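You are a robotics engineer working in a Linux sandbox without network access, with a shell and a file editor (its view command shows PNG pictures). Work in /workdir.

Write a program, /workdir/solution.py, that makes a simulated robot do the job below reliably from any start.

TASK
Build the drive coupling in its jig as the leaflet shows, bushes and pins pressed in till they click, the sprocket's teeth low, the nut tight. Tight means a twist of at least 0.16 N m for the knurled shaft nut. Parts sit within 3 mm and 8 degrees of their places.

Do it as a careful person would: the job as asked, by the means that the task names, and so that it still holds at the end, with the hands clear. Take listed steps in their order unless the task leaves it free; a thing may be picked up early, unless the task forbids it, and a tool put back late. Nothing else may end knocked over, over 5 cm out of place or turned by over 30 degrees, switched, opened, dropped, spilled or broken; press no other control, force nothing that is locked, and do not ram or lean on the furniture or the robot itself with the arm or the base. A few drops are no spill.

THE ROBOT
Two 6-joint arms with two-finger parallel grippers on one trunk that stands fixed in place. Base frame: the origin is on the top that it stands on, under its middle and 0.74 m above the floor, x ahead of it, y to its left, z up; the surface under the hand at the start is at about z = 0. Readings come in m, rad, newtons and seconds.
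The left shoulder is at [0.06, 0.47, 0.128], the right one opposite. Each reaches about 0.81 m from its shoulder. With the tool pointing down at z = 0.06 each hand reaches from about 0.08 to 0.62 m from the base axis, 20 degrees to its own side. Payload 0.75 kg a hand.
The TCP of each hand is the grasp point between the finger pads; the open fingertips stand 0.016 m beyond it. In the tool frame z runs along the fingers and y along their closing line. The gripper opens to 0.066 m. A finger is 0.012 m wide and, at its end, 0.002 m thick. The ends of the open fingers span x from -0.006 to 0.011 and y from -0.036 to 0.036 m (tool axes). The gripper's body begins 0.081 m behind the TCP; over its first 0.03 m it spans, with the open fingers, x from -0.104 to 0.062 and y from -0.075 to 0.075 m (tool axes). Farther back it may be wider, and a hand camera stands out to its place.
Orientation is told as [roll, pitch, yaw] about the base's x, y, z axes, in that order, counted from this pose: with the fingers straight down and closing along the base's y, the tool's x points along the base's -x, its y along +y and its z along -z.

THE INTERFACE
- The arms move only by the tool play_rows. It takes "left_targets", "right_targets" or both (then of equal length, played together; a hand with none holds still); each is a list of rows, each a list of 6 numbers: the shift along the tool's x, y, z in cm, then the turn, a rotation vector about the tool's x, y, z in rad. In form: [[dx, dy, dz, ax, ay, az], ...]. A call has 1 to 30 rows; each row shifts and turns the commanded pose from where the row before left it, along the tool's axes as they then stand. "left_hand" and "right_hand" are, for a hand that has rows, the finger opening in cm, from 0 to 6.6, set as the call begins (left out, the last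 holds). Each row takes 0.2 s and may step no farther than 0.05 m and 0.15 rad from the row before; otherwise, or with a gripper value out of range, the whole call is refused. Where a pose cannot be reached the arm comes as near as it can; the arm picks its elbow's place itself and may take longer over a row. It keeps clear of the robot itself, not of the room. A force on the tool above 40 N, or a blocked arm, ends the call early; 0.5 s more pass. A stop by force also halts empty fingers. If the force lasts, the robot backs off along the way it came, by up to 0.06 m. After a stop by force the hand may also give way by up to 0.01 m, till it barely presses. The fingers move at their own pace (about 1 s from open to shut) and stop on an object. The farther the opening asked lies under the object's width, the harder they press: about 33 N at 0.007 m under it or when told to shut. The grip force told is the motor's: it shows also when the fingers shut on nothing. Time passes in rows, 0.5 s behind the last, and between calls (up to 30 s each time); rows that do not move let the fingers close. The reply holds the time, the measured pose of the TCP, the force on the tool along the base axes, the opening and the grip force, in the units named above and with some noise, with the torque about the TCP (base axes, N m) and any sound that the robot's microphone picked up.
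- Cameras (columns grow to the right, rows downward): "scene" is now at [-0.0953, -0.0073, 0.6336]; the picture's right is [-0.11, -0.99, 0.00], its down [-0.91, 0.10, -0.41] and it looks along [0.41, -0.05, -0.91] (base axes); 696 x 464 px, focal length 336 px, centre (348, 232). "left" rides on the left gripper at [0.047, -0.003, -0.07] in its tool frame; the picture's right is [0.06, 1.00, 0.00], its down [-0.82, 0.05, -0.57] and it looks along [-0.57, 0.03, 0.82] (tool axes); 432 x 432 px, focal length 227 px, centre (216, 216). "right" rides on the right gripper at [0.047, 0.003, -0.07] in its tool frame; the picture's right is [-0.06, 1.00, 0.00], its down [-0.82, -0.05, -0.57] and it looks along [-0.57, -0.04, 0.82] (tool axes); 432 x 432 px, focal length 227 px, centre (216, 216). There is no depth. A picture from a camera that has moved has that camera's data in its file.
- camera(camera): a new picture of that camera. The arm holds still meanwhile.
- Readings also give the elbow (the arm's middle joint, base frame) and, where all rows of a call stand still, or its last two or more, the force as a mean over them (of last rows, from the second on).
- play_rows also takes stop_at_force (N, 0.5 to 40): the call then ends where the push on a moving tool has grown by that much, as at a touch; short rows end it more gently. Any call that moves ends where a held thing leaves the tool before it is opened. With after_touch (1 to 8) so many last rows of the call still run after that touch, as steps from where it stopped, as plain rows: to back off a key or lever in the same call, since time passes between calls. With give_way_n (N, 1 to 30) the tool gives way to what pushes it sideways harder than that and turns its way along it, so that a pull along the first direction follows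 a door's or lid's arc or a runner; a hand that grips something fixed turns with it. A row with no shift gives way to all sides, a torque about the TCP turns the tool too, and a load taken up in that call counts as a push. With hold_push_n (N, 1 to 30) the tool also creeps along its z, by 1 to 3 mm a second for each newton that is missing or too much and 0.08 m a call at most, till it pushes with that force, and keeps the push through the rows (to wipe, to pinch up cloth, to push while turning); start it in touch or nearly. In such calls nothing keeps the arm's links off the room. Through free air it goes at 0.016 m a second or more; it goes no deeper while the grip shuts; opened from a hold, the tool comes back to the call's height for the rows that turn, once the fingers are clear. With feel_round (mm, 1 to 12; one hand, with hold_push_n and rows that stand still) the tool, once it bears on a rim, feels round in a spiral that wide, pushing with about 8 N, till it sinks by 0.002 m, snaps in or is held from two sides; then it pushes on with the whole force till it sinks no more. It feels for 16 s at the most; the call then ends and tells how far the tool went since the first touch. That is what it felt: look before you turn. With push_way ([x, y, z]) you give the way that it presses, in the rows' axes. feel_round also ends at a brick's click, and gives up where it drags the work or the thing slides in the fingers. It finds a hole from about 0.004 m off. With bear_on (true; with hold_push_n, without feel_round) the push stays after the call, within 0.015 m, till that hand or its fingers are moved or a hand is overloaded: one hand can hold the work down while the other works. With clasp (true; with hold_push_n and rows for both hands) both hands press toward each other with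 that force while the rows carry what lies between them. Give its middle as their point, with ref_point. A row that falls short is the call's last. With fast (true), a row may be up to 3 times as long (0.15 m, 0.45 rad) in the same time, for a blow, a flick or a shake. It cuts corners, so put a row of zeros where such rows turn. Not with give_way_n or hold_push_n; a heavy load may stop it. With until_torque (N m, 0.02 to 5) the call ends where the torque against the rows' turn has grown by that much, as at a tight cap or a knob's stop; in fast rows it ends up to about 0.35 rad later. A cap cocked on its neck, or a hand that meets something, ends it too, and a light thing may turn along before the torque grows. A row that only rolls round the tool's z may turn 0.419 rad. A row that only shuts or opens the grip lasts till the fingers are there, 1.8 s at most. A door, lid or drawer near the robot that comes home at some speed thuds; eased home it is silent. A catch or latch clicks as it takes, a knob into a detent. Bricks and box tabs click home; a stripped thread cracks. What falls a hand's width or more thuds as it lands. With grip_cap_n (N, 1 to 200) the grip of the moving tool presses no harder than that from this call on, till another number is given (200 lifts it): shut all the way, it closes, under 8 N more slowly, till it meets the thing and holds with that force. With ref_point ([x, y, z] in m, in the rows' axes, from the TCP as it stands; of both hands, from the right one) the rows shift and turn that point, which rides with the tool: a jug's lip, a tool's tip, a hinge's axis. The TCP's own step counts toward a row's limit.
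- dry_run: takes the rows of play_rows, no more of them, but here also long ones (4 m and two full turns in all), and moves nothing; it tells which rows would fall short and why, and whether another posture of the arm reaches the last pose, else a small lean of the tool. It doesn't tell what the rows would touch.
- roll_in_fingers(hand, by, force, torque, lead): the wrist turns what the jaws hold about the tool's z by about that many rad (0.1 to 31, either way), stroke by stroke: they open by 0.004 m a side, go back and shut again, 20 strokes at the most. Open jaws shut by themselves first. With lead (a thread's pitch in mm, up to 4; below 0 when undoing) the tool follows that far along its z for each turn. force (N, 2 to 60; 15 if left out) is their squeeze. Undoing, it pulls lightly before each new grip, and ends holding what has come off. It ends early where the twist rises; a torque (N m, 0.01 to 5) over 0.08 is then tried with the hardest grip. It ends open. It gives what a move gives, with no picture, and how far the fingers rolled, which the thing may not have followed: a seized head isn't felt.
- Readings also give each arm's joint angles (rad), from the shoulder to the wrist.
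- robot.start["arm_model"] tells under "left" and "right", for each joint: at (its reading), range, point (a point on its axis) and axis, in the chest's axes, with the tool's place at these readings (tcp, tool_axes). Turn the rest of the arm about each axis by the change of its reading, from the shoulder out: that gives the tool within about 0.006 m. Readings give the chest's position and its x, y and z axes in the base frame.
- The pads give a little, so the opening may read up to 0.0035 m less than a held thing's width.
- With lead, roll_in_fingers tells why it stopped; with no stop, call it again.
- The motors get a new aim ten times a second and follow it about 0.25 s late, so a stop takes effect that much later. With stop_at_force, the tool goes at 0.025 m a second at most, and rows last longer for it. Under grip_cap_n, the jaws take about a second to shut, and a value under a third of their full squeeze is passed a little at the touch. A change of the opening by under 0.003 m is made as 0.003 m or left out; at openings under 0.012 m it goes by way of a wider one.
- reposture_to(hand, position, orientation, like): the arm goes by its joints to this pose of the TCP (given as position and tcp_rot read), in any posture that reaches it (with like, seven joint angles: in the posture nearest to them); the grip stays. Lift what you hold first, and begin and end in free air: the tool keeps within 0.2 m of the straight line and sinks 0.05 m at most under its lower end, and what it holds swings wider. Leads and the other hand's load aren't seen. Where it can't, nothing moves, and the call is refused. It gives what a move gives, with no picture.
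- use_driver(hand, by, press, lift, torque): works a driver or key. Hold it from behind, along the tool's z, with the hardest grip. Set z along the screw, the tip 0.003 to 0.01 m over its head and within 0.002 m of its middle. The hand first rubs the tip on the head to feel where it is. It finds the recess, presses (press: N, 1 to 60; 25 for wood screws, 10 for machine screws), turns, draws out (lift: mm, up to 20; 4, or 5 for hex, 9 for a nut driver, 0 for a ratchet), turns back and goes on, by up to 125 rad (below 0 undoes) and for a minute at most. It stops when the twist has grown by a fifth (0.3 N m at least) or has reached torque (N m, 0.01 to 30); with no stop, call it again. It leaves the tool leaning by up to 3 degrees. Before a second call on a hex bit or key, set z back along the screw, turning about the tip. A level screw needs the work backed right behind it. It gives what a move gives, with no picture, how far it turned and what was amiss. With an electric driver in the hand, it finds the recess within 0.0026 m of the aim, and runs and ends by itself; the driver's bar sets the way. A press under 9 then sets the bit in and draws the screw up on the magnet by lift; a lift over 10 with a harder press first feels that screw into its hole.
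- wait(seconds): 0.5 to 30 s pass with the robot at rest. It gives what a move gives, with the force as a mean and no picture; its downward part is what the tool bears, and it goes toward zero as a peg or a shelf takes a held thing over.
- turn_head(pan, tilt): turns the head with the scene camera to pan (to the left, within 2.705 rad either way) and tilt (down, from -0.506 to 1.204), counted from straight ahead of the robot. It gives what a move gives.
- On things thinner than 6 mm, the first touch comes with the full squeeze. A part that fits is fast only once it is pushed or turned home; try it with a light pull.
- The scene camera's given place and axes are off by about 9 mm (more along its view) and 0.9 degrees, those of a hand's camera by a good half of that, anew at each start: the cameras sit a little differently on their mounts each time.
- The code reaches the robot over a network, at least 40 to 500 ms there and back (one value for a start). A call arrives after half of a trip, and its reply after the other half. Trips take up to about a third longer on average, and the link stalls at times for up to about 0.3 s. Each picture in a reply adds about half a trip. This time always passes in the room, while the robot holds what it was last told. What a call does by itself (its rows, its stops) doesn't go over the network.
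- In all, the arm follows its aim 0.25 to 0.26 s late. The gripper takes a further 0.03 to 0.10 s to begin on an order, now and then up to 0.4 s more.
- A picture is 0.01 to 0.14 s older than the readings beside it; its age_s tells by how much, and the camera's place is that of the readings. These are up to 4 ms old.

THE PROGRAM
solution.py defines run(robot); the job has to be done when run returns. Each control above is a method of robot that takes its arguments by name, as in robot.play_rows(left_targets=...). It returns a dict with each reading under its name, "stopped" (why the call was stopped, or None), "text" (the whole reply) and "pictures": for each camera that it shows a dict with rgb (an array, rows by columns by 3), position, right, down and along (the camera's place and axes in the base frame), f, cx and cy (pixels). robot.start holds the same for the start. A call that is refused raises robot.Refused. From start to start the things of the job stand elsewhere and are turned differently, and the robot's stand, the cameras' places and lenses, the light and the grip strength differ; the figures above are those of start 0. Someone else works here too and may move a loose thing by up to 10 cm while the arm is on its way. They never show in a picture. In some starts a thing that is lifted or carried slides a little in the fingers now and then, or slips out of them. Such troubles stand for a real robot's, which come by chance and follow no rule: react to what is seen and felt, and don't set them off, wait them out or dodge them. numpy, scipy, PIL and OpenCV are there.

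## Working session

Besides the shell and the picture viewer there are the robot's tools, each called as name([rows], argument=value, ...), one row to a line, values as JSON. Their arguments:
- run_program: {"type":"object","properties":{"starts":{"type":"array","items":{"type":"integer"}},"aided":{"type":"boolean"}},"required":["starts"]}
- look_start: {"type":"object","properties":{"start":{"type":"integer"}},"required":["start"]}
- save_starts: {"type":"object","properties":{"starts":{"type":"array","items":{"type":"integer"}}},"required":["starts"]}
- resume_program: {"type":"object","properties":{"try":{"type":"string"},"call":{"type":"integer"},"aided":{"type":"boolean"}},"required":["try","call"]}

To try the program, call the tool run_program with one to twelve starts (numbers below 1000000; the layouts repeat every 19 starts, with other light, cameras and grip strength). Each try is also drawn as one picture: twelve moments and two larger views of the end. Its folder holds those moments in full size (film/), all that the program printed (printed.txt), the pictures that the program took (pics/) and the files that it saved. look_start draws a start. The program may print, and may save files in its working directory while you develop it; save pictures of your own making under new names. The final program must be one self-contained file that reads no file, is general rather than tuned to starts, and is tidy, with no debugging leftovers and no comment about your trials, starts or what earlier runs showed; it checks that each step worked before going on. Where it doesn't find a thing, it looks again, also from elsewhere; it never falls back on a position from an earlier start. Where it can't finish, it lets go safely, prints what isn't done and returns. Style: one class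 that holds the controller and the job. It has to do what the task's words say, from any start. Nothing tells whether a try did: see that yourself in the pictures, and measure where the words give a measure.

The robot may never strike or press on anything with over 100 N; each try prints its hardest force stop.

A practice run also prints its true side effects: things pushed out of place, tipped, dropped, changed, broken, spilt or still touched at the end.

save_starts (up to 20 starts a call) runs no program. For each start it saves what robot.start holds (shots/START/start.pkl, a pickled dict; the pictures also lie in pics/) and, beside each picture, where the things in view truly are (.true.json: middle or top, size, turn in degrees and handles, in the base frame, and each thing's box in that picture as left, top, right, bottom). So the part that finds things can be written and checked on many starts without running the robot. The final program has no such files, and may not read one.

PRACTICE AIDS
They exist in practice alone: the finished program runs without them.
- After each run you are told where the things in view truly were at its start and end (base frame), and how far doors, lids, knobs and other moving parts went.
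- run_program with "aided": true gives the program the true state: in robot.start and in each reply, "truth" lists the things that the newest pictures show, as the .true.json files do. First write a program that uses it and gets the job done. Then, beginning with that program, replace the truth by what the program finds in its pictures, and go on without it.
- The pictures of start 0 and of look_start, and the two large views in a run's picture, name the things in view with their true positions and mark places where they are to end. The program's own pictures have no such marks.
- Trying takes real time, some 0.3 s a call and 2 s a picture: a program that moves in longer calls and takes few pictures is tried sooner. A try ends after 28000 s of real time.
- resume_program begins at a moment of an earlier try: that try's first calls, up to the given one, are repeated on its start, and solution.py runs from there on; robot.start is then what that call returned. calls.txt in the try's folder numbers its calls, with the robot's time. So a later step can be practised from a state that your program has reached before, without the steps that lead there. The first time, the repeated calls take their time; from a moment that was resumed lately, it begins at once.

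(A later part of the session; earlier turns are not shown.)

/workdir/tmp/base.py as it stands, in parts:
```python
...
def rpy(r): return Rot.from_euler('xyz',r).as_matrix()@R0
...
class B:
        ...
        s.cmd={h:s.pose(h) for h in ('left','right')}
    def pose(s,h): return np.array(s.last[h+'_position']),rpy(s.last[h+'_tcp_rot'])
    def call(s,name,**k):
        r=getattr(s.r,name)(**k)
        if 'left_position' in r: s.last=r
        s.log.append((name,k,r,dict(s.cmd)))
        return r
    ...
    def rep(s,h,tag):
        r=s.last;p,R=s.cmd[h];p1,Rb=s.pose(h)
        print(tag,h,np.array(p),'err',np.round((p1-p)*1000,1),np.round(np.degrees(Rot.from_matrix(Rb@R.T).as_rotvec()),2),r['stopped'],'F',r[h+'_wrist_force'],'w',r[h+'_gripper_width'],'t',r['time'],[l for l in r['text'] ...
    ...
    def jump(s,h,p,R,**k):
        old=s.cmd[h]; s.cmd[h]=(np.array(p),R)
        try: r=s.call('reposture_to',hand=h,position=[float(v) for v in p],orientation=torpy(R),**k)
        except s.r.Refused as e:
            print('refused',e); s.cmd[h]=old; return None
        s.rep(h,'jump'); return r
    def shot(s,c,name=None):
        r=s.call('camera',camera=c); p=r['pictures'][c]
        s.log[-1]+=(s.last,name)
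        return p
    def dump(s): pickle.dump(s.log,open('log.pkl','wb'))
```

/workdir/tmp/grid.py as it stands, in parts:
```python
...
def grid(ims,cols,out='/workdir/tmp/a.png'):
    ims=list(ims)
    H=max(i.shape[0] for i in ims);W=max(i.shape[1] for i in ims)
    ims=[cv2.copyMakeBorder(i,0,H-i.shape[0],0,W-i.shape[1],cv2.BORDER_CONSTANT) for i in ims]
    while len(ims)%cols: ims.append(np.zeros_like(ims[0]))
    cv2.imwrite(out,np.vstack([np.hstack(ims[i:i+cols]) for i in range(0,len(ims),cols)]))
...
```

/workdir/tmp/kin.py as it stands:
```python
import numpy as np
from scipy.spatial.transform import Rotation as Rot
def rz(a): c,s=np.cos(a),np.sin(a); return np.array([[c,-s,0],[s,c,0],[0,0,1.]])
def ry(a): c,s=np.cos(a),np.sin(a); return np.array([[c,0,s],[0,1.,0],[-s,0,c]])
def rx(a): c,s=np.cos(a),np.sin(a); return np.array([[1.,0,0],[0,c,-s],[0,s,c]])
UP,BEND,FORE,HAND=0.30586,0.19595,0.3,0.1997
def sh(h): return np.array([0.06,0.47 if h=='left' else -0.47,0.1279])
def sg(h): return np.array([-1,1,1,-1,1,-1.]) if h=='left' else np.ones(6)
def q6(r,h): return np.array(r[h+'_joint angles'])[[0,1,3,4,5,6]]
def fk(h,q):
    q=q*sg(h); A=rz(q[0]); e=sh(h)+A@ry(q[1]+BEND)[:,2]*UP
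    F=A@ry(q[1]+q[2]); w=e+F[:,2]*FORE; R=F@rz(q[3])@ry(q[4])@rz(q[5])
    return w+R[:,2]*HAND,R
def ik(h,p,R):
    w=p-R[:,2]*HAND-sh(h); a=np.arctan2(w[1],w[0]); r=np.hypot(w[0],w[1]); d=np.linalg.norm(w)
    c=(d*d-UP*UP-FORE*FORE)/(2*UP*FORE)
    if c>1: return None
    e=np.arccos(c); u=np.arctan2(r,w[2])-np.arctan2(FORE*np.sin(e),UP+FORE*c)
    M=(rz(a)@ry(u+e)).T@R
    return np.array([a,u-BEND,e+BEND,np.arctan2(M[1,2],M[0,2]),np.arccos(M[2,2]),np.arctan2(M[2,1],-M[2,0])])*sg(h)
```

View /workdir/tmp/a.png

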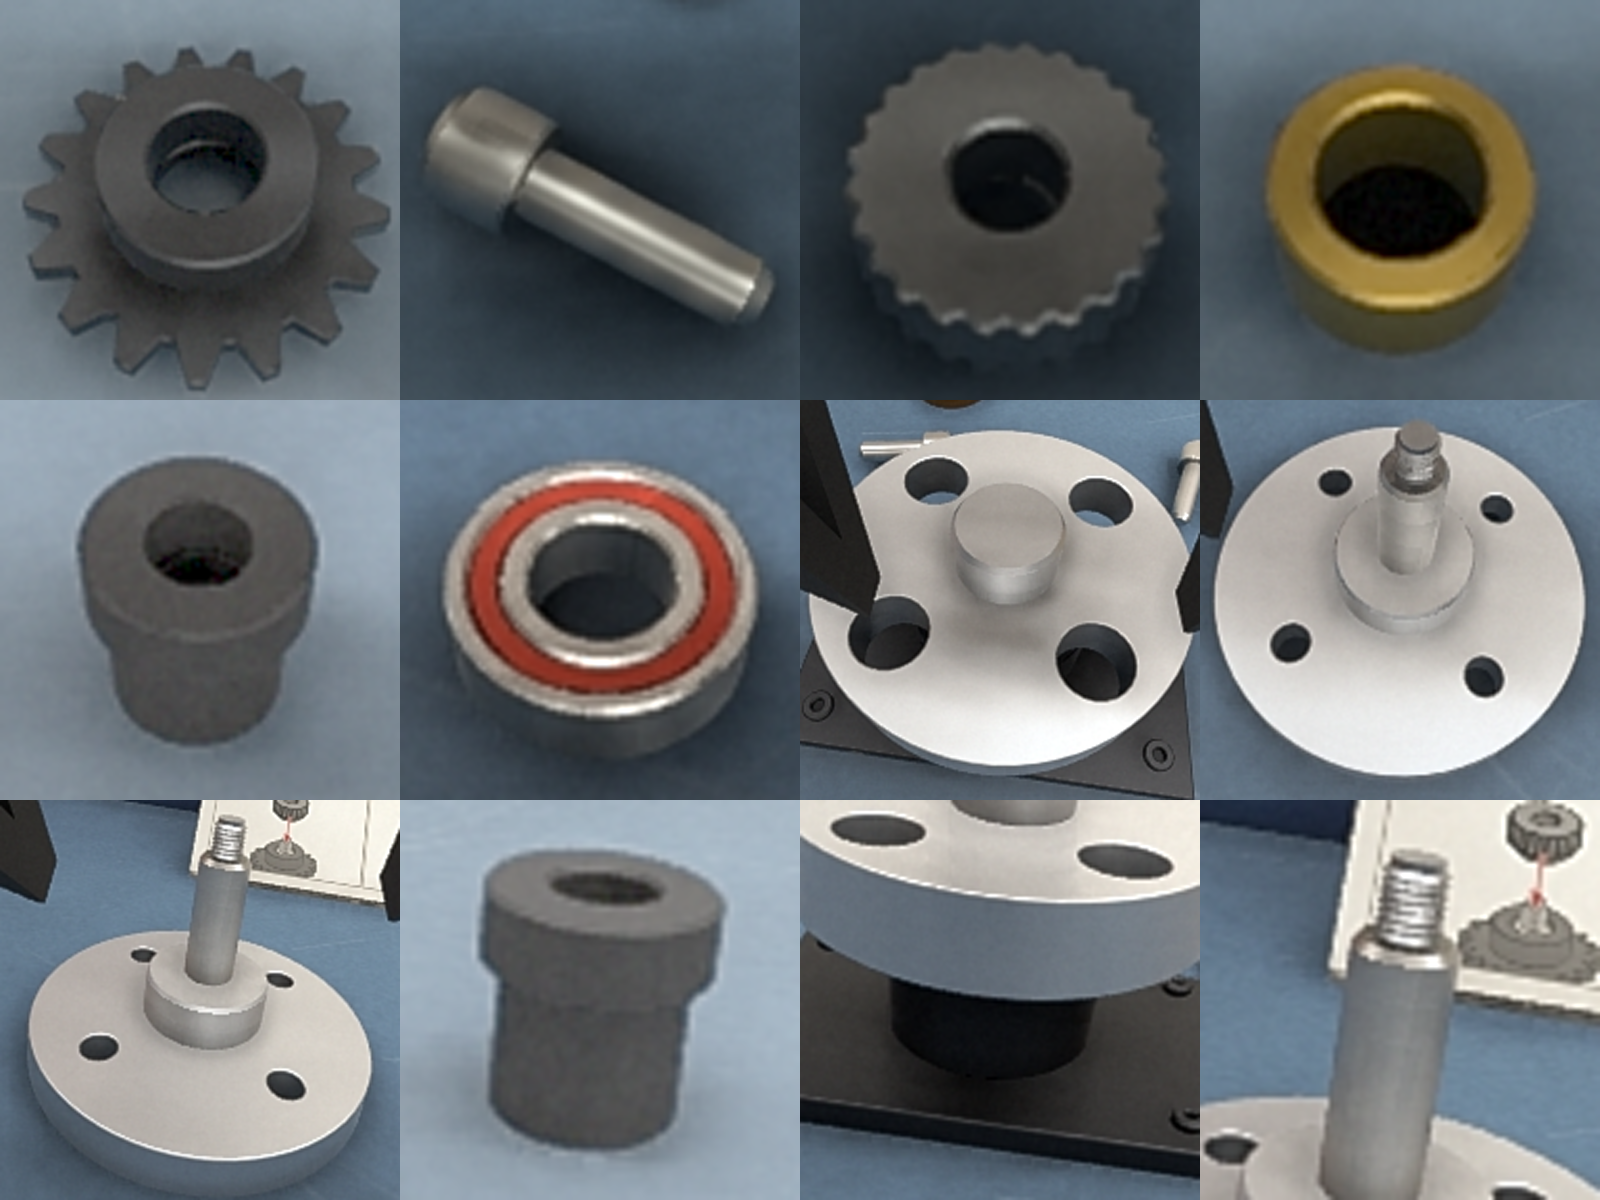

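```bash
cd /workdir; cat > tmp/vis.py <<'E'
import numpy as np, cv2
from scipy.spatial.transform import Rotation as Rot
from scipy.ndimage import map_coordinates
def T(R,p):
    M=np.eye(4);M[:3,:3]=R;M[:3,3]=p;return M
def inv(M): return T(M[:3,:3].T,-M[:3,:3].T@M[:3,3])
def app(M,P): return P@M[:3,:3].T+M[:3,3]
class Pic:
    def __init__(s,p):
        s.rgb=p['rgb'];s.f=p['f'];s.c=np.array([p['cx'],p['cy']])-0.5
        R=np.array([p['right'],p['down'],p['along']]).T
        u,_,v=np.linalg.svd(R); s.T=T(u@v,p['position'])
        im=cv2.GaussianBlur((s.rgb.astype(np.float32)/255)**0.8,(0,0),0.7)
        s.gx=cv2.Sobel(im,cv2.CV_32F,1,0)/8;s.gy=cv2.Sobel(im,cv2.CV_32F,0,1)/8
        s.hide=np.zeros(s.rgb.shape[:2],np.uint8)
    def px(s,P): return s.c+s.f*P[...,:2]/np.maximum(P[...,2:],1e-3)
    def samp(s,im,uv):
        uv=uv.astype(np.float32)
        return cv2.remap(im,uv[...,0],uv[...,1],cv2.INTER_LINEAR,borderMode=cv2.BORDER_CONSTANT)
# shape: solids (r,z0,z1,x,y,edges), rings (r,z,x,y)
def outline(shape,M,f,gap=2.5):
    eye=inv(M)[:3,3];P=[];D=[];G=[];sc=f/max(np.linalg.norm(eye),0.05)
    def circle(r,z,x,y,g,front=False):
        n=int(np.clip(2*np.pi*r*sc/gap,16,120));a=np.arange(n)*2*np.pi/n
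        o=np.c_[np.cos(a),np.sin(a),0*a];p=o*r+[x,y,z]
        k=np.einsum('ij,ij->i',eye-p,o)>0 if front else np.ones(n,bool)
        P.append(p[k]);D.append(np.c_[-o[:,1],o[:,0],0*a][k]);G.extend([g]*k.sum())
    for i,(r,z0,z1,x,y,e) in enumerate(shape['solids']):
        if 't' in e: circle(r,z1,x,y,f's{i}t',eye[2]<z1)
        if 'b' in e: circle(r,z0,x,y,f's{i}b',eye[2]>z0)
        d=eye[:2]-[x,y];n=np.hypot(*d)
        if 's' in e and n>1.2*r:
            m=int(max(2,(z1-z0)*sc*n/np.linalg.norm(eye)/gap));z=z0+(np.arange(m)+.5)/m*(z1-z0)
            for sg in (1,-1):
                a=np.arctan2(d[1],d[0])+sg*np.arccos(r/n)
                P.append(np.c_[np.full(m,x+r*np.cos(a)),np.full(m,y+r*np.sin(a)),z]);D.append(np.tile([0,0,sg*1.],(m,1)));G.extend([f's{i}s']*m)
    for i,(r,z,x,y) in enumerate(shape['rings']):
        if eye[2]>z: circle(r,z,x,y,f'r{i}')
    P=np.vstack(P);D=np.vstack(D);G=np.array(G);V=eye-P;ok=np.ones(len(P),bool)
    for r,z0,z1,x,y,e in shape['solids']:
        o=P[:,:2]-[x,y];a=(V[:,:2]**2).sum(1)+1e-12;b=(o*V[:,:2]).sum(1);q=b*b-a*((o*o).sum(1)-(r-2e-4)**2)
        w=np.sqrt(np.maximum(q,0));ta,tb=(z0+2e-4-P[:,2])/V[:,2],(z1-2e-4-P[:,2])/V[:,2]
        lo=np.maximum.reduce([(-b-w)/a,np.minimum(ta,tb),0*a]);hi=np.minimum.reduce([(-b+w)/a,np.maximum(ta,tb),1+0*a])
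        ok&=~((q>0)&(hi>lo))
    return P[ok],D[ok],G[ok]
def edges(pic,shape,M):
    P,D,G=outline(shape,M,pic.f);C=app(M,P);uv=pic.px(C);t=pic.px(C+1e-4*D@M[:3,:3].T)-uv
    t/=np.linalg.norm(t,axis=1,keepdims=True)+1e-12;n=np.c_[t[:,1],-t[:,0]]
    H,W=pic.hide.shape;k=(uv[:,0]>2)&(uv[:,1]>2)&(uv[:,0]<W-3)&(uv[:,1]<H-3)&(C[:,2]>0.02)
    k[k]=pic.hide[uv[k,1].round().astype(int),uv[k,0].round().astype(int)]==0
    return P[k],C[k],uv[k],n[k],G[k]
def resp(pic,uv,n):
    gx,gy=pic.samp(pic.gx,uv),pic.samp(pic.gy,uv)
    a=np.linalg.norm(gx*n[:,None,:1]+gy*n[:,None,1:],axis=2);b=np.linalg.norm(gx*n[:,None,1:]-gy*n[:,None,:1],axis=2)
    return a,b
def search(pic,shape,M,rad,cap=0.04):
    P,C,uv,n,G=edges(pic,shape,M)
    if len(P)<10: return M,0
    g=np.arange(-rad,rad+.1,1.5);o=np.stack(np.meshgrid(g,g),-1).reshape(-1,2)
    a,b=resp(pic,uv[:,None]+o,n);sc=(np.maximum(a-b,0)/(a+cap)).mean(0);i=sc.argmax()
    c=C.mean(0);d=c+np.r_[o[i]*c[2]/pic.f,0];ax=np.cross(c,d)/np.linalg.norm(c)/np.linalg.norm(d)
    return T(Rot.from_rotvec(ax).as_matrix(),[0,0,0])@M,sc[i]
def fit(pic,shape,M,sig=(.02,.02,.02,.2,.2,.2),spans=(6,5,4,3,2,2,1.5,1.5),M0=None):
    M0=M if M0 is None else M0;W0=np.diag(1/np.array(sig)**2)
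    for span in spans:
        P,C,uv,n,G=edges(pic,shape,M)
        if len(P)<10: return M,0,None
        d=np.arange(-span-.5,span+.51,.5)
        a,b=resp(pic,uv[:,None]+d[:,None]*n[:,None],n)
        pk=(a[:,1:-1]>=a[:,:-2])&(a[:,1:-1]>a[:,2:])&(a[:,1:-1]>1.5*b[:,1:-1])
        sc=pk*a[:,1:-1]*np.exp(-.5*(d[1:-1]/span)**2);j=sc.argmax(1)+1;i=np.arange(len(P))
        l,m,r=a[i,j-1],a[i,j],a[i,j+1];e=d[j]+.25*(l-r)/np.minimum(l-2*m+r,-1e-9)
        w=(sc.max(1)>0)*m*m/(m*m+.015**2);e=np.where(w>0,e,0)
        g=np.c_[n,-(n*C[:,:2]).sum(1)/C[:,2]]*(pic.f/C[:,2:])@M[:3,:3];J=np.c_[g,np.cross(P,g)]
        E=inv(M)@M0;x0=np.r_[E[:3,3],Rot.from_matrix(E[:3,:3]).as_rotvec()];x=np.zeros(6)
        for it in range(4):
            u=w/(1+((e-J@x)/(.3*span))**2);A=J.T@(J*u[:,None])+W0;x=np.linalg.solve(A,J.T@(u*e)+W0@x0)
        M=M@T(Rot.from_rotvec(x[3:]).as_matrix(),x[:3])
    e=e-J@x
    return M,float((w*(abs(e)<1)).mean()),dict(e=e,w=w,G=G,uv=uv,n=n,J=J,P=P,cov=np.linalg.inv(A))
def draw(pic,shape,M,im=None,k=2,col=(0,255,0)):
    if im is None: im=cv2.resize(pic.rgb[...,::-1],None,fx=k,fy=k,interpolation=cv2.INTER_CUBIC)
    for u in edges(pic,shape,M)[2]:
        x,y=((u+.5)*k-.5).round().astype(int); im[y,x]=col; im[y,x+1]=col
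    return im
def mm(solids,rings=()):
    return dict(solids=[tuple(v/1e3 for v in s[:5])+(s[5],) for s in solids],rings=[tuple(v/1e3 for v in r) for r in rings])
def four(r): return [(r*np.cos(a),r*np.sin(a)) for a in np.pi/4+np.arange(4)*np.pi/2]
E
cat > tmp/t1.py <<'E'
import pickle,sys,numpy as np
sys.path.insert(0,'/workdir/tmp')
from kin import *; from base import rpy; from vis import *; from grid import *
np.set_printoptions(precision=1,suppress=True,linewidth=200)
L=pickle.load(open('/workdir/runs/005_start0/log.pkl','rb'))
LOW=mm([(55,-18,0,0,0,'t'),(15,0,18,0,0,'t')],[(10,0,x,y) for x,y in four(38)])
W=T(np.eye(3),[0.31,0,0.057]);ims=[];out=[]
for i,l in enumerate(L):
    if l[0]!='camera': continue
    h=l[1]['camera'];pic=Pic(l[2]['pictures'][h]);M0=inv(pic.T)@W
    M,s=search(pic,LOW,M0,45);M,q,inf=fit(pic,LOW,M)
    Tt=W@inv(M);p,R=np.array(l[4][h+'_position']),rpy(l[4][h+'_tcp_rot'])
    X=inv(T(R,p))@pic.T; Tool=Tt@inv(X)
    rv=Rot.from_matrix(Tool[:3,:3]@R.T).as_rotvec()
    print(i,h,f'{s:.2f} {q:.2f}',(Tool[:3,3]-p)*1e3,np.degrees(rv),'tool',R.T@(Tool[:3,3]-p)*1e3,np.degrees(R.T@rv),np.degrees(q6(l[4],h)).round())
    out.append((h,pic,M,inf))
    if len(out)%8==1: ims.append(draw(pic,LOW,M,k=1))
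grid(ims,3)
for g in np.unique(out[0][3]['G']):
    print(g,[round(float(np.median(o[3]['e'][o[3]['G']==g])),2) for o in out[::4] if (o[3]['G']==g).any()])
E
python3 tmp/t1.py
```

```text
59 left 0.24 0.81 [-4.8 -0.2 -2.3] [-3.7  2.2  4.6] tool [ 4.8 -1.9  1.2] [ 3.   0.5 -5.5] [66. 24. 82. -9. 62. 48.]
61 left 0.33 0.91 [-4.5 -4.8  5.7] [-3.8  1.1  3.1] tool [ 5.9 -2.7 -5.8] [ 3.6  2.4 -2.6] [ 64.  56.  15.   2. 117.  79.]
63 left 0.37 0.88 [-4.2 -1.8 -0.2] [-2.9  1.7  3.1] tool [ 3.9 -2.3  0.3] [ 3.4  1.8 -2.5] [ 64.  59.  14.   1. 118.  56.]
65 left 0.32 0.87 [-5.2 -5.7  0.1] [-3.2  2.7  4.3] tool [7.5 1.8 0.1] [-0.5  3.3 -5. ] [ 65.  27.  73.  -3.  69. 127.]
67 left 0.49 0.86 [-5.7 -4.3 -3.1] [-3.   2.   3.1] tool [6.9 3.2 1.7] [-0.9  3.4 -3.2] [ 69.  48.  32. -10. 105. 129.]
69 left 0.65 0.90 [-2.6 -5.5 -3.2] [-3.2  2.1  3. ] tool [4.7 4.7 1.8] [-3.4  1.8 -3. ] [ 69.  52.  23. -11. 112. 174.]
71 left 0.58 0.91 [-1.6 -6.4 -3. ] [-3.1  2.1  2.9] tool [5.8 4.  1.5] [-3.4  1.7 -2.8] [ 69.  55.  16. -12. 116. 174.]
73 left 0.58 0.90 [-1.5 -6.7 -2.9] [-3.   2.1  2.9] tool [6.1 4.  1.4] [-3.3  1.6 -2.8] [ 69.  55.  16. -12. 116. 174.]
75 left 0.45 0.89 [-3.  -7.2 -0.9] [-3.3  1.8  3. ] tool [ 7.1  3.3 -0.9] [-2.6  2.9 -2.8] [ 69.  57.  16. -11. 117. 157.]
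77 left 0.57 0.89 [-3.1 -5.9 -3. ] [-3.3  2.2  3.4] tool [4.9 5.1 1.6] [-3.5  1.9 -3.4] [ 69.  44.  40. -11. 102. 174.]
79 left 0.56 0.90 [-2.8 -5.9 -2.7] [-3.2  2.3  3.3] tool [5.  4.9 1.4] [-3.5  1.8 -3.3] [ 69.  44.  37. -11. 103. 174.]
81 left 0.58 0.90 [-2.5 -6.4 -2.3] [-3.   2.   2.9] tool [6.1 3.8 1. ] [-2.9  2.2 -2.8] [ 69.  55.  15. -10. 116. 165.]
83 left 0.33 0.77 [-7.4 -3.7 -1.9] [-2.8  1.7  4.1] tool [8.3 0.7 1.4] [ 1.2  3.  -4.1] [66. 33. 61. -3. 88. 97.]
85 left 0.49 0.86 [-3.4 -5.8 -1.8] [-3.9  2.7  4.1] tool [4.5 5.1 1.1] [-3.9  2.4 -4.3] [ 66.  32.  63.  -7.  86. 174.]
87 left 0.28 0.73 [-7.2 -1.9 -3. ] [-3.3  1.8  4. ] tool [7.8 0.4 1.9] [ 1.9  2.8 -4.3] [67. 30. 69. -9. 82. 86.]
89 left 0.36 0.87 [-6.6 -1.8 -3.1] [-3.5  2.7  4.2] tool [ 7.3 -0.6  1.5] [ 2.   2.3 -5.3] [ 71.  15.  87. -13.  66.  82.]
91 left 0.43 0.90 [-6.  -0.1 -3.2] [-3.4  2.5  4.1] tool [ 6.3 -1.7  1.9] [ 3.   1.4 -4.9] [ 71.  15.  83. -10.  75.  58.]
93 left 0.45 0.94 [-6.  -2.  -0.3] [-3.2  1.9  4.4] tool [ 5.9 -2.1  1. ] [ 3.5  0.9 -4.5] [60. 15. 79.  9. 78. 56.]
95 left 0.35 0.80 [-7.1 -2.3 -1.2] [-3.   1.8  3.9] tool [ 7.4 -0.6  1.3] [ 2.5  2.7 -3.8] [64. 31. 60.  0. 92. 78.]
97 left 0.33 0.96 [-4.4 -6.7  4. ] [-2.   2.3  4.5] tool [ 8.8 -0.6 -1.3] [ 0.9  3.4 -4.2] [ 54.  30.  65.  20.  86. 103.]
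99 left 0.44 0.95 [-4.4 -6.1  0.7] [-3.2  2.8  4. ] tool [ 6.6  3.6 -0.2] [-2.   3.4 -4.2] [ 62.  28.  62.   2.  86. 145.]
101 left 0.42 0.89 [-7.3 -1.9 -0.2] [-2.8  1.6  3.9] tool [ 7.4 -0.8  1.2] [ 3.1  1.9 -3.6] [61. 29. 57.  7. 96. 70.]
103 left 0.59 0.94 [-3.7  2.4 -2.5] [-3.4  1.1  3.4] tool [ 3.5 -1.8  3.1] [ 3.4 -2.2 -2.9] [ 63.  37.  43.  -1. 111.   6.]
105 left 0.59 0.95 [-1.9  2.3 -3.3] [-3.8  1.4  3.2] tool [ 2.  -1.8  3.6] [ 2.7 -3.1 -3.1] [ 66.  37.  44.  -8. 109. -14.]
108 right 0.41 0.90 [ 4.8 -6.4 -3.7] [-1.1  0.8  2.5] tool [-7.7 -4.   1.5] [ 1.9  0.5 -2. ] [57. 28. 65. 14. 82. 81.]
110 right 0.67 0.90 [ 1.9 -5.6 -2.4] [-2.   1.5  1.7] tool [ 1.7 -5.3  3.2] [ 0.8  2.3 -1.8] [ 63.  56.  13.   1. 123.  22.]
112 right 0.39 0.86 [ 6.1 -5.2 -2.2] [-1.9  1.2  1.9] tool [-6.6 -4.6  2.3] [ 2.   1.  -1.9] [65. 34. 56. -1. 90. 71.]
114 right 0.23 0.70 [ 5.8 -8.1 -2.8] [-1.2  1.2  1.7] tool [-10.2  -0.1   2. ] [ 1.8 -0.2 -1.6] [ 62.  34.  67.   3.  76. 115.]
116 right 0.61 0.89 [ 0.6 -3.9 -1.4] [-3.3  1.3  1.4] tool [ 3.6 -0.1  2.1] [-1.2  3.  -2. ] [ 67.  39.  53. -10.  94. -27.]
118 right 0.56 0.74 [-0.6 -6.1 -2.2] [-3.7  0.1  1.7] tool [3.1 5.3 2.4] [-2.4  2.1 -2.5] [ 67.  34.  67. -13.  77. -69.]
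120 right 0.59 0.89 [ 1.6 -5.  -2. ] [-2.3  1.9  1.8] tool [ 2.1 -4.4  2.6] [ 0.5  2.9 -1.8] [ 61.  58.  16.   3. 120.  13.]
122 right 0.33 0.74 [ 3.5 -4.1 -1.9] [-2.   2.   1.7] tool [-1.3 -5.2  2.1] [ 1.   2.6 -1.7] [ 61.  53.  34.   3. 107.  30.]
124 right 0.34 0.84 [ 5.8 -5.4 -1.9] [-1.5  2.   2. ] tool [-5.8 -5.3  1.9] [ 1.6  1.9 -2. ] [63. 39. 54.  1. 91. 62.]
126 right 0.60 0.79 [-2.2 -7.  -2.2] [-1.8  0.5  2.3] tool [1.9 7.2 1.9] [-2.1  0.5 -2.1] [ 56.  35.  61.   7.  83. -94.]
128 right 0.64 0.85 [-1.2 -6.9 -2.2] [-3.3 -0.1  1.5] tool [1.6 6.6 2.8] [-2.3  1.7 -2.2] [ 68.  37.  58. -16.  87. -82.]
130 right 0.52 0.77 [-0.3 -3.7 -1.1] [-3.2  1.1  1.8] tool [3.4 0.5 1.8] [-1.   3.1 -2. ] [ 64.  46.  44.  -5.  99. -31.]
132 right 0.62 0.86 [ 0.7 -2.4 -3. ] [-2.   0.8  2.6] tool [ 2.6 -2.   2.2] [-0.5  2.4 -2.3] [ 56.  14.  95.  11.  55. -12.]
134 right 0.57 0.83 [ 0.5 -2.6 -3.4] [-2.1  0.7  2.4] tool [ 3.1 -1.8  2.4] [-0.4  2.4 -2.1] [ 58.  17.  95.  10.  51. -12.]
136 right 0.32 0.82 [ 6.1 -5.8 -2.3] [-2.   0.7  1.8] tool [-6.5 -4.9  3. ] [ 1.8  0.5 -2.1] [68. 27. 73. -8. 75. 79.]
138 right 0.22 0.73 [  4.5 -10.9  -3.4] [-1.2  0.9  1.5] tool [-9.6  7.2  2.6] [ 0.7 -1.2 -1.5] [ 66.  26.  79.  -6.  64. 175.]
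140 right 0.22 0.66 [  4.2 -11.2  -3.1] [-0.6  0.4  1.7] tool [-9.9  7.2  2.1] [ 0.5 -0.5 -1.7] [ 65.  26.  79.  -5.  64. 175.]
142 right 0.22 0.61 [ 8.  -7.1 -1.8] [-2.1  0.6  1.7] tool [-9.5 -3.5  3.8] [ 1.6 -0.  -2.2] [ 74.  26.  85. -17.  65. 105.]
144 right 0.32 0.59 [ 7.3 -5.5 -2.1] [-2.3  0.6  1.7] tool [-6.6 -5.9  3.2] [ 1.8  0.9 -2.2] [ 73.  17.  98. -16.  54.  81.]
146 right 0.26 0.56 [ 2.9 -6.9 -2.6] [-4.6  1.7  0.6] tool [-5.9  5.4  0.4] [ 0.  -4.9 -0.8] [ 62.  14. 102.   1.  39. 175.]
148 right 0.22 0.32 [ 3.4 -6.4  2.5] [-4.6  4.6  1.2] tool [-5.9 -1.6 -4.6] [6.5 0.9 0.4] [ 60.  14. 105.  12.  40.  91.]
150 right 0.25 0.50 [ 9.8 -7.5 -0. ] [-2.3  1.1  3.4] tool [-9.1 -7.6  3.5] [ 0.7  1.3 -4. ] [ 76.  21.  96. -27.  56.  90.]
152 right 0.18 0.64 [  9.7 -10.7  -1.9] [-1.9  0.6  5.9] tool [-13.2  -4.9   3.7] [ 0.9  0.3 -6.1] [ 72.  26.  81. -12.  69. 105.]
154 right 0.18 0.33 [ 3.  -3.5 -0.9] [-3.9 -0.4 -0.5] tool [-4.3  0.7  1.8] [ 1.5 -3.6 -0.6] [ 74.  29.  80. -18.  67. 142.]
r0 [-0.16, -0.1, -0.16, -0.2, 0.12, -0.17, -0.12, -0.13, -0.14, 0.23, 0.25, 0.0]
r1 [-0.55, -0.18, -0.22, -0.3, 0.01, -0.3, -0.31, -0.41, -0.79, 0.03, -0.02, 0.15]
r2 [-0.45, -0.39, -0.53, -0.45, -0.01, -0.38, -0.33, -0.63, -0.72, -0.16, -0.51, -0.08]
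r3 [-0.04, -0.23, -0.44, -0.02, 0.13, -0.35, -0.11, -0.49, -0.09, -0.04, -0.53, 0.05]
s0t [0.01, 0.02, 0.03, 0.01, -0.02, 0.05, 0.03, 0.03, 0.02, -0.01, 0.09, 0.07]
s1t [0.58, 0.3, 0.31, 0.25, 0.43, -0.26, -0.02, 0.08, 0.02, 0.4, 0.34, 0.03]
```

View /workdir/tmp/a.png

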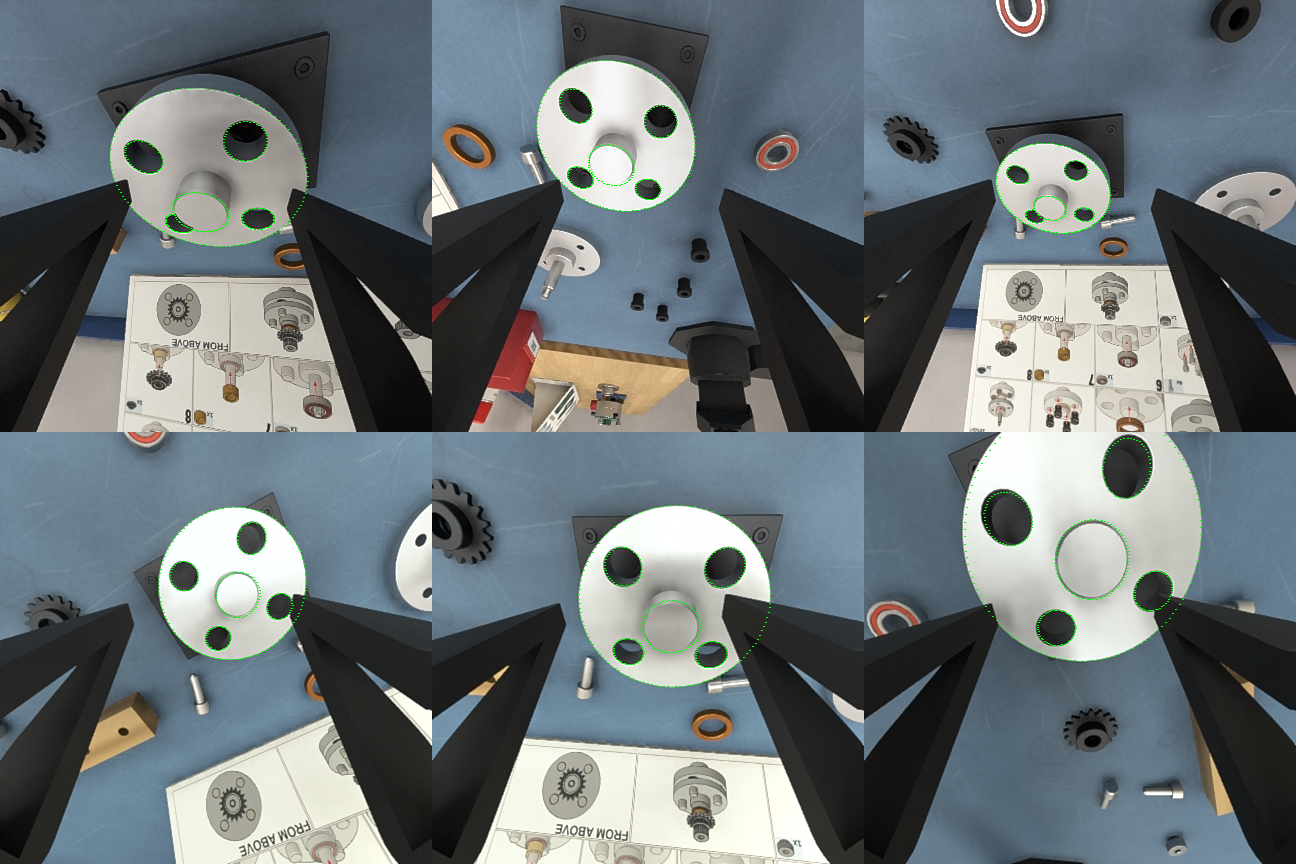

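```bash
cd /workdir; cat > tmp/bundle.py <<'E'
import numpy as np
from vis import *
from scipy.optimize import least_squares
from scipy.sparse import lil_matrix
def resid(shape,M,uv,G,f,c,k1=0):
    x=(uv-c)/f; x=x*(1+k1*(x*x).sum(1,keepdims=True))
    Mi=inv(M);eye=Mi[:3,3];V=np.c_[x,np.ones(len(x))]@Mi[:3,:3].T;out=np.zeros(len(x))
    for g in np.unique(G):
        k=G==g;v=V[k]
        if g[0]=='r': r,z,x0,y0=shape['rings'][int(g[1:])]
        else:
            r,z0,z1,x0,y0,_=shape['solids'][int(g[1:-1])]; z=z1 if g[-1]=='t' else z0
        o=eye[:2]-[x0,y0]
        if g[-1]=='s':
            nv=np.hypot(v[:,0],v[:,1]);out[k]=(abs(o[0]*v[:,1]-o[1]*v[:,0])/nv-r)*f/(np.hypot(*o)/nv)
        else:
            t=(z-eye[2])/v[:,2];p=o+t[:,None]*v[:,:2];d=np.linalg.norm(p,axis=1);u=p/d[:,None]
            gr=np.c_[u,-(u*v[:,:2]).sum(1)/v[:,2]]@Mi[:3,:2]*t[:,None]/f
            out[k]=(d-r)/np.linalg.norm(gr,axis=1)
    return out
def bundle(mk,g0,obs,free_cam=False,prior=None,rounds=3):
    g=np.array(g0,float);Ms=[o[1] for o in obs];cam=np.zeros(4)
    for rd in range(rounds):
        data=[];sh=mk(*g)
        for i,(pic,_) in enumerate(obs):
            Ms[i],q,inf=fit(pic,sh,Ms[i],spans=(3,2,2,1.5),sig=prior or (.02,.02,.02,.2,.2,.2),M0=obs[i][1]);k=(inf['w']>.4)&(abs(inf['e'])<1.6)
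            data.append((inf['uv'][k]+inf['n'][k]*inf['e'][k,None],inf['G'][k]))
        ng=len(g)
        def one(i,x,d):
            pic=obs[i][0];cam=x[ng:]*free_cam
            M=Ms[i]@T(Rot.from_rotvec(d[3:]/100).as_matrix(),d[:3]/1e3)
            return resid(mk(*x[:ng]),M,*data[i],pic.f*(1+cam[0]/100),pic.c+cam[1:3],cam[3]/100)
        x=np.r_[g,cam]
        for it in range(3):
            A=np.eye(len(x))*1e-2;b=np.zeros(len(x));rs=[]
            for i in range(len(obs)):
                if it==0: data[i]=data[i]; 
                d=np.zeros(6)
                for k in range(2):
                    r=one(i,x,d);w=1/np.sqrt(1+(r/.4)**2)
                    Jp=np.array([(one(i,x,d+1e-3*e)-r)/1e-3 for e in np.eye(6)]).T*w[:,None]
                    Hi=np.linalg.inv(Jp.T@Jp+np.eye(6)*1e-2);d=d-Hi@Jp.T@(r*w)
                r=one(i,x,d)
                Jg=np.array([(one(i,x+1e-3*e,d)-r)/1e-3 for e in np.eye(len(x))]).T*w[:,None]
                Jg=Jg-Jp@Hi@(Jp.T@Jg);A+=Jg.T@Jg;b+=Jg.T@(r*w);rs.append(r)
                Ms[i]=Ms[i]@T(Rot.from_rotvec(d[3:]/100).as_matrix(),d[:3]/1e3)
            x=x-np.linalg.solve(A,b)
        g,cam=x[:ng],x[ng:]
        print(np.round(g,2).tolist(),np.round(cam,2).tolist(),'mad',np.median(abs(np.concatenate(rs))).round(3))
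    return g,Ms
E
cat > tmp/t2.py <<'E'
import pickle,sys,numpy as np
sys.path.insert(0,'/workdir/tmp')
from kin import *; from base import rpy; from vis import *; from grid import *; from bundle import *
np.set_printoptions(precision=2,suppress=True,linewidth=200)
L=pickle.load(open('/workdir/runs/005_start0/log.pkl','rb'))
mk=lambda pc,rh,rs,zs: mm([(54.7,-18,0,0,0,'t'),(rs,0,zs,0,0,'t')],[(rh,0,x,y) for x,y in four(pc)])
g=[38,10,15,18];LOW=mk(*g)
W=T(np.eye(3),[0.31,0,0.057]);obs=[];meta=[]
for i,l in enumerate(L[:146]):
    if l[0]!='camera': continue
    h=l[1]['camera'];pic=Pic(l[2]['pictures'][h]);M0=inv(pic.T)@W
    M,s=search(pic,LOW,M0,45);M,q,inf=fit(pic,LOW,M);obs.append((pic,M));meta.append((h,l[4]))
g,Ms=bundle(mk,g,obs,True,rounds=2)
g,Ms=bundle(mk,g,obs,False,rounds=2)
pickle.dump([(h,{k:v for k,v in r.items() if k!='pictures'},o[0].T,M) for (h,r),o,M in zip(meta,obs,Ms)],open('tmp/cal0.pkl','wb'))
E
time python3 tmp/t2.py
cat > tmp/t3.py <<'E'
import pickle,sys,numpy as np
sys.path.insert(0,'/workdir/tmp')
from kin import *; from base import rpy; from vis import *
from scipy.optimize import least_squares
np.set_printoptions(precision=2,suppress=True,linewidth=200)
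D=pickle.load(open('tmp/cal0.pkl','rb'))
def ex(v): return T(Rot.from_rotvec(v[3:6]/57.3).as_matrix(),v[:3]/1e3)
for hand in ('left','right'):
  S=[d for d in D if d[0]==hand]
  for mode in ('joint','joint+base','rot'):
    def res(x):
        out=[]
        for h,r,Tc,M in S:
            p,R=np.array(r[h+'_position']),rpy(r[h+'_tcp_rot']);X=inv(T(R,p))@Tc;q=ik(h,p,R)
            if mode=='rot': p2,R2=p+x[:3]/1e3,Rot.from_rotvec(x[3:6]/57.3).as_matrix()@R
            else: p2,R2=fk(h,q+x[:6]/57.3)
            W=T(R2,p2)@ex(x[6:12])@X@M
            W0=T(rz(x[15]/57.3),np.array([.31,0,.057])+x[12:15]/1e3*(mode!='joint'))
            out.append(np.r_[(W[:3,3]-W0[:3,3])*1e3,Rot.from_matrix(W[:3,:3]@W0[:3,:3].T).as_rotvec()*57.3*2])
        return np.array(out)
    s=least_squares(lambda x:np.r_[res(x).ravel(),x*.03],np.zeros(16))
    print(hand,mode,s.x[:6],s.x[6:12],s.x[12:],'rms',res(s.x).std(0)/[1,1,1,2,2,2])
E
python3 tmp/t3.py
```

```text
[37.88, 10.18, 14.84, 17.53] [-0.63, 0.12, -0.46, 0.11] mad 0.129
[37.87, 10.2, 14.82, 17.18] [-0.24, 0.09, 0.04, 0.01] mad 0.13
[37.87, 10.21, 14.94, 16.61] [0.0, 0.0, 0.0, 0.0] mad 0.118
[37.87, 10.21, 15.09, 15.96] [0.0, 0.0, 0.0, 0.0] mad 0.114
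left joint [-0.76 -1.22  1.18  3.34 -1.89  1.72] [ 2.33  1.94  6.51 -0.1  -0.38 -1.72] [0.   0.   0.   0.17] rms [0.7  0.96 1.13 0.25 0.2  0.17]
left joint+base [-0.77 -1.29  0.68  3.31 -1.48  1.6 ] [ 2.63  1.66  3.32 -0.18 -0.37 -1.61] [ 0.25 -0.62  6.38 -0.03] rms [0.49 0.96 1.14 0.24 0.17 0.15]
left rot [-0.86 -1.26 -1.58 -3.22  2.16  2.21] [ 3.68  1.72 -1.03 -0.05 -0.31 -1.03] [ 0.87  1.26  1.59 -0.41] rms [0.96 1.07 1.81 0.24 0.35 0.56]
right joint [-0.47  0.38 -0.44 -0.22  2.04 -0.97] [-3.29  1.95  1.93 -0.11  0.53 -0.96] [-0.    0.    0.   -0.56] rms [0.36 0.45 0.28 0.15 0.15 0.07]
right joint+base [-0.47  0.34 -0.75 -0.21  2.34 -0.97] [-3.29  1.99  0.42 -0.11  0.54 -0.97] [ 0.04  0.31  3.45 -0.57] rms [0.37 0.35 0.26 0.15 0.15 0.09]
right rot [ 0.99 -3.63  1.63 -1.9   0.72  0.61] [-3.54  2.03  6.32 -0.19  0.47 -1.29] [-0.99  3.63 -1.63 -0.04] rms [0.71 0.6  0.89 0.23 0.15 0.29]
real	0m7.448s
user	0m7.183s
sys	0m0.776s
```

```bash
cd /workdir; cat > tmp/base2.py <<'E'
LO=np.array([-3.0,-1.75,0.3,-3.0,0.25,-3.0]);HI=np.array([3.0,1.18,3.05,3.0,2.15,3.0])
def okq(q): return q is not None and (q>LO).all() and (q<HI).all()
GP=np.array([[x,y,z] for x,ys,z in [(-.006,.036,.016),(.011,.036,.016),(0,.06,-.04),(-.104,.075,-.081),(.062,.075,-.081),(0,.075,-.081),(.06,.02,-.06),(-.05,.05,-.081),(0,0,.016)] for y in (-ys,0,ys)])
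def gp(p,R): return GP@R.T+p
class B2(B):
    def jgo(s,h,p,R,**k):
        p0,R0_=s.cmd[h];qa=ik(h,p0,R0_);qb=ik(h,np.array(p),R)
        for n in range(1,90):
            ps=[fk(h,qa+(qb-qa)*i/n) for i in range(n+1)]
            rows=[np.r_[100*a[1].T@(b[0]-a[0]),Rot.from_matrix(a[1].T@b[1]).as_rotvec()] for a,b in zip(ps,ps[1:])]
            if all(np.linalg.norm(r[:3])<4 and np.linalg.norm(r[3:])<.145 for r in rows): break
        s.cmd[h]=ps[-1]
        for i in range(0,n,30):
            r=s.call('play_rows',**{h+'_targets':[x.tolist() for x in rows[i:i+30]]},**k)
        s.rep(h,'jgo');return r
    def clear(s,h,p,R,things):
        qa=ik(h,*s.cmd[h]);qb=ik(h,np.array(p),R)
        if not okq(qb): return False
        for t in np.linspace(0,1,25):
            P=gp(*fk(h,qa+(qb-qa)*t))
            if P[:,2].min()<0.055 or (P[:,0]>s.leaf-0.1).any(): return False
            if (np.hypot(P[:,0],P[:,1])<0.1).any(): return False
            for c in things:
                if ((np.hypot(*(P[:,:2]-c[:2]).T)<0.09)&(P[:,2]<0.1)).any(): return False
        return True
E
cat tmp/base.py tmp/kin.py tmp/base2.py > solution.py; cat >> solution.py <<'E'
def run(robot):
    b=B2(robot); t0=time.time(); print('real0',t0)
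    b.jump('right',[0.28,-0.47,0.25],rpy([0,0,0]))
    b.jump('left',[0.28,0.47,0.25],rpy([0,0,0]))
    b.call('turn_head',pan=0.0,tilt=1.1)
    b.shot('scene','scene')
    tr=b.log[-1][2]['truth']
    low=np.array([t['centre'] for t in tr if t['name'].startswith('lower')][0]); up=np.array([t['centre'] for t in tr if t['name'].startswith('upper')][0])
    b.leaf=low[0]+0.3
    low[2]=0.06; up[2]=0.012
    rng=np.random.default_rng(int(robot.start['left_position'][0]*1e4))
    for h,s in (('left',1),('right',-1)):
        b.jgo(h,[0.1,s*0.22,0.12],rz(-s*1.3)@rpy([0,0.4,0]))
        for w in (6.6,3.0,0):
            b.call('play_rows',**{h+'_targets':[[0]*6]*3,h+'_hand':w}); b.shot(h,'finger')
        b.jgo(h,[0.25,s*0.25,0.2],rpy([0,0,0]),**{h+'_hand':6.6})
        for tgt,n in ((low,14),(up,8 if h=='left' else 0)):
          for i in range(n):
            for k in range(3000):
                R=rz(rng.uniform(-np.pi,np.pi))@rpy([rng.uniform(-.15,.15),rng.uniform(-.5,.9),0])
                cam=tgt-rng.uniform(0.13,0.22)*R@np.array([-0.35,0,0.94]); p=cam-R@np.array([0.047,0,-0.07])
                q=ik(h,p,R)
                if q is not None and (abs(q-ik(h,*b.cmd[h])).max()<1.3 or k>1500) and b.clear(h,p,R,[low,up]): break
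            else: print('none'); break
            b.jgo(h,p,R); b.shot(h,'low' if tgt is low else 'up')
        p,R=b.cmd[h]
        b.jump(h,[0.28,s*0.47,0.25],rpy([0,0,0]))
    if abs(low[0]-0.31)<0.01 and abs(low[1])<.01:
        b.jgo('left',[0.27,0.12,0.22],rpy([0,0,0]))
        b.jgo('right',[0.27,-0.08,0.24],rz(np.pi/2)@rpy([0,-0.9,0])); b.shot('right','grip')
        b.jgo('left',[0.27,0.12,0.22],rpy([0,0,-np.pi/2])); b.shot('right','grip')
    print('real',time.time()-t0,time.time())
    b.dump()
E
```

```text
(no output)
```

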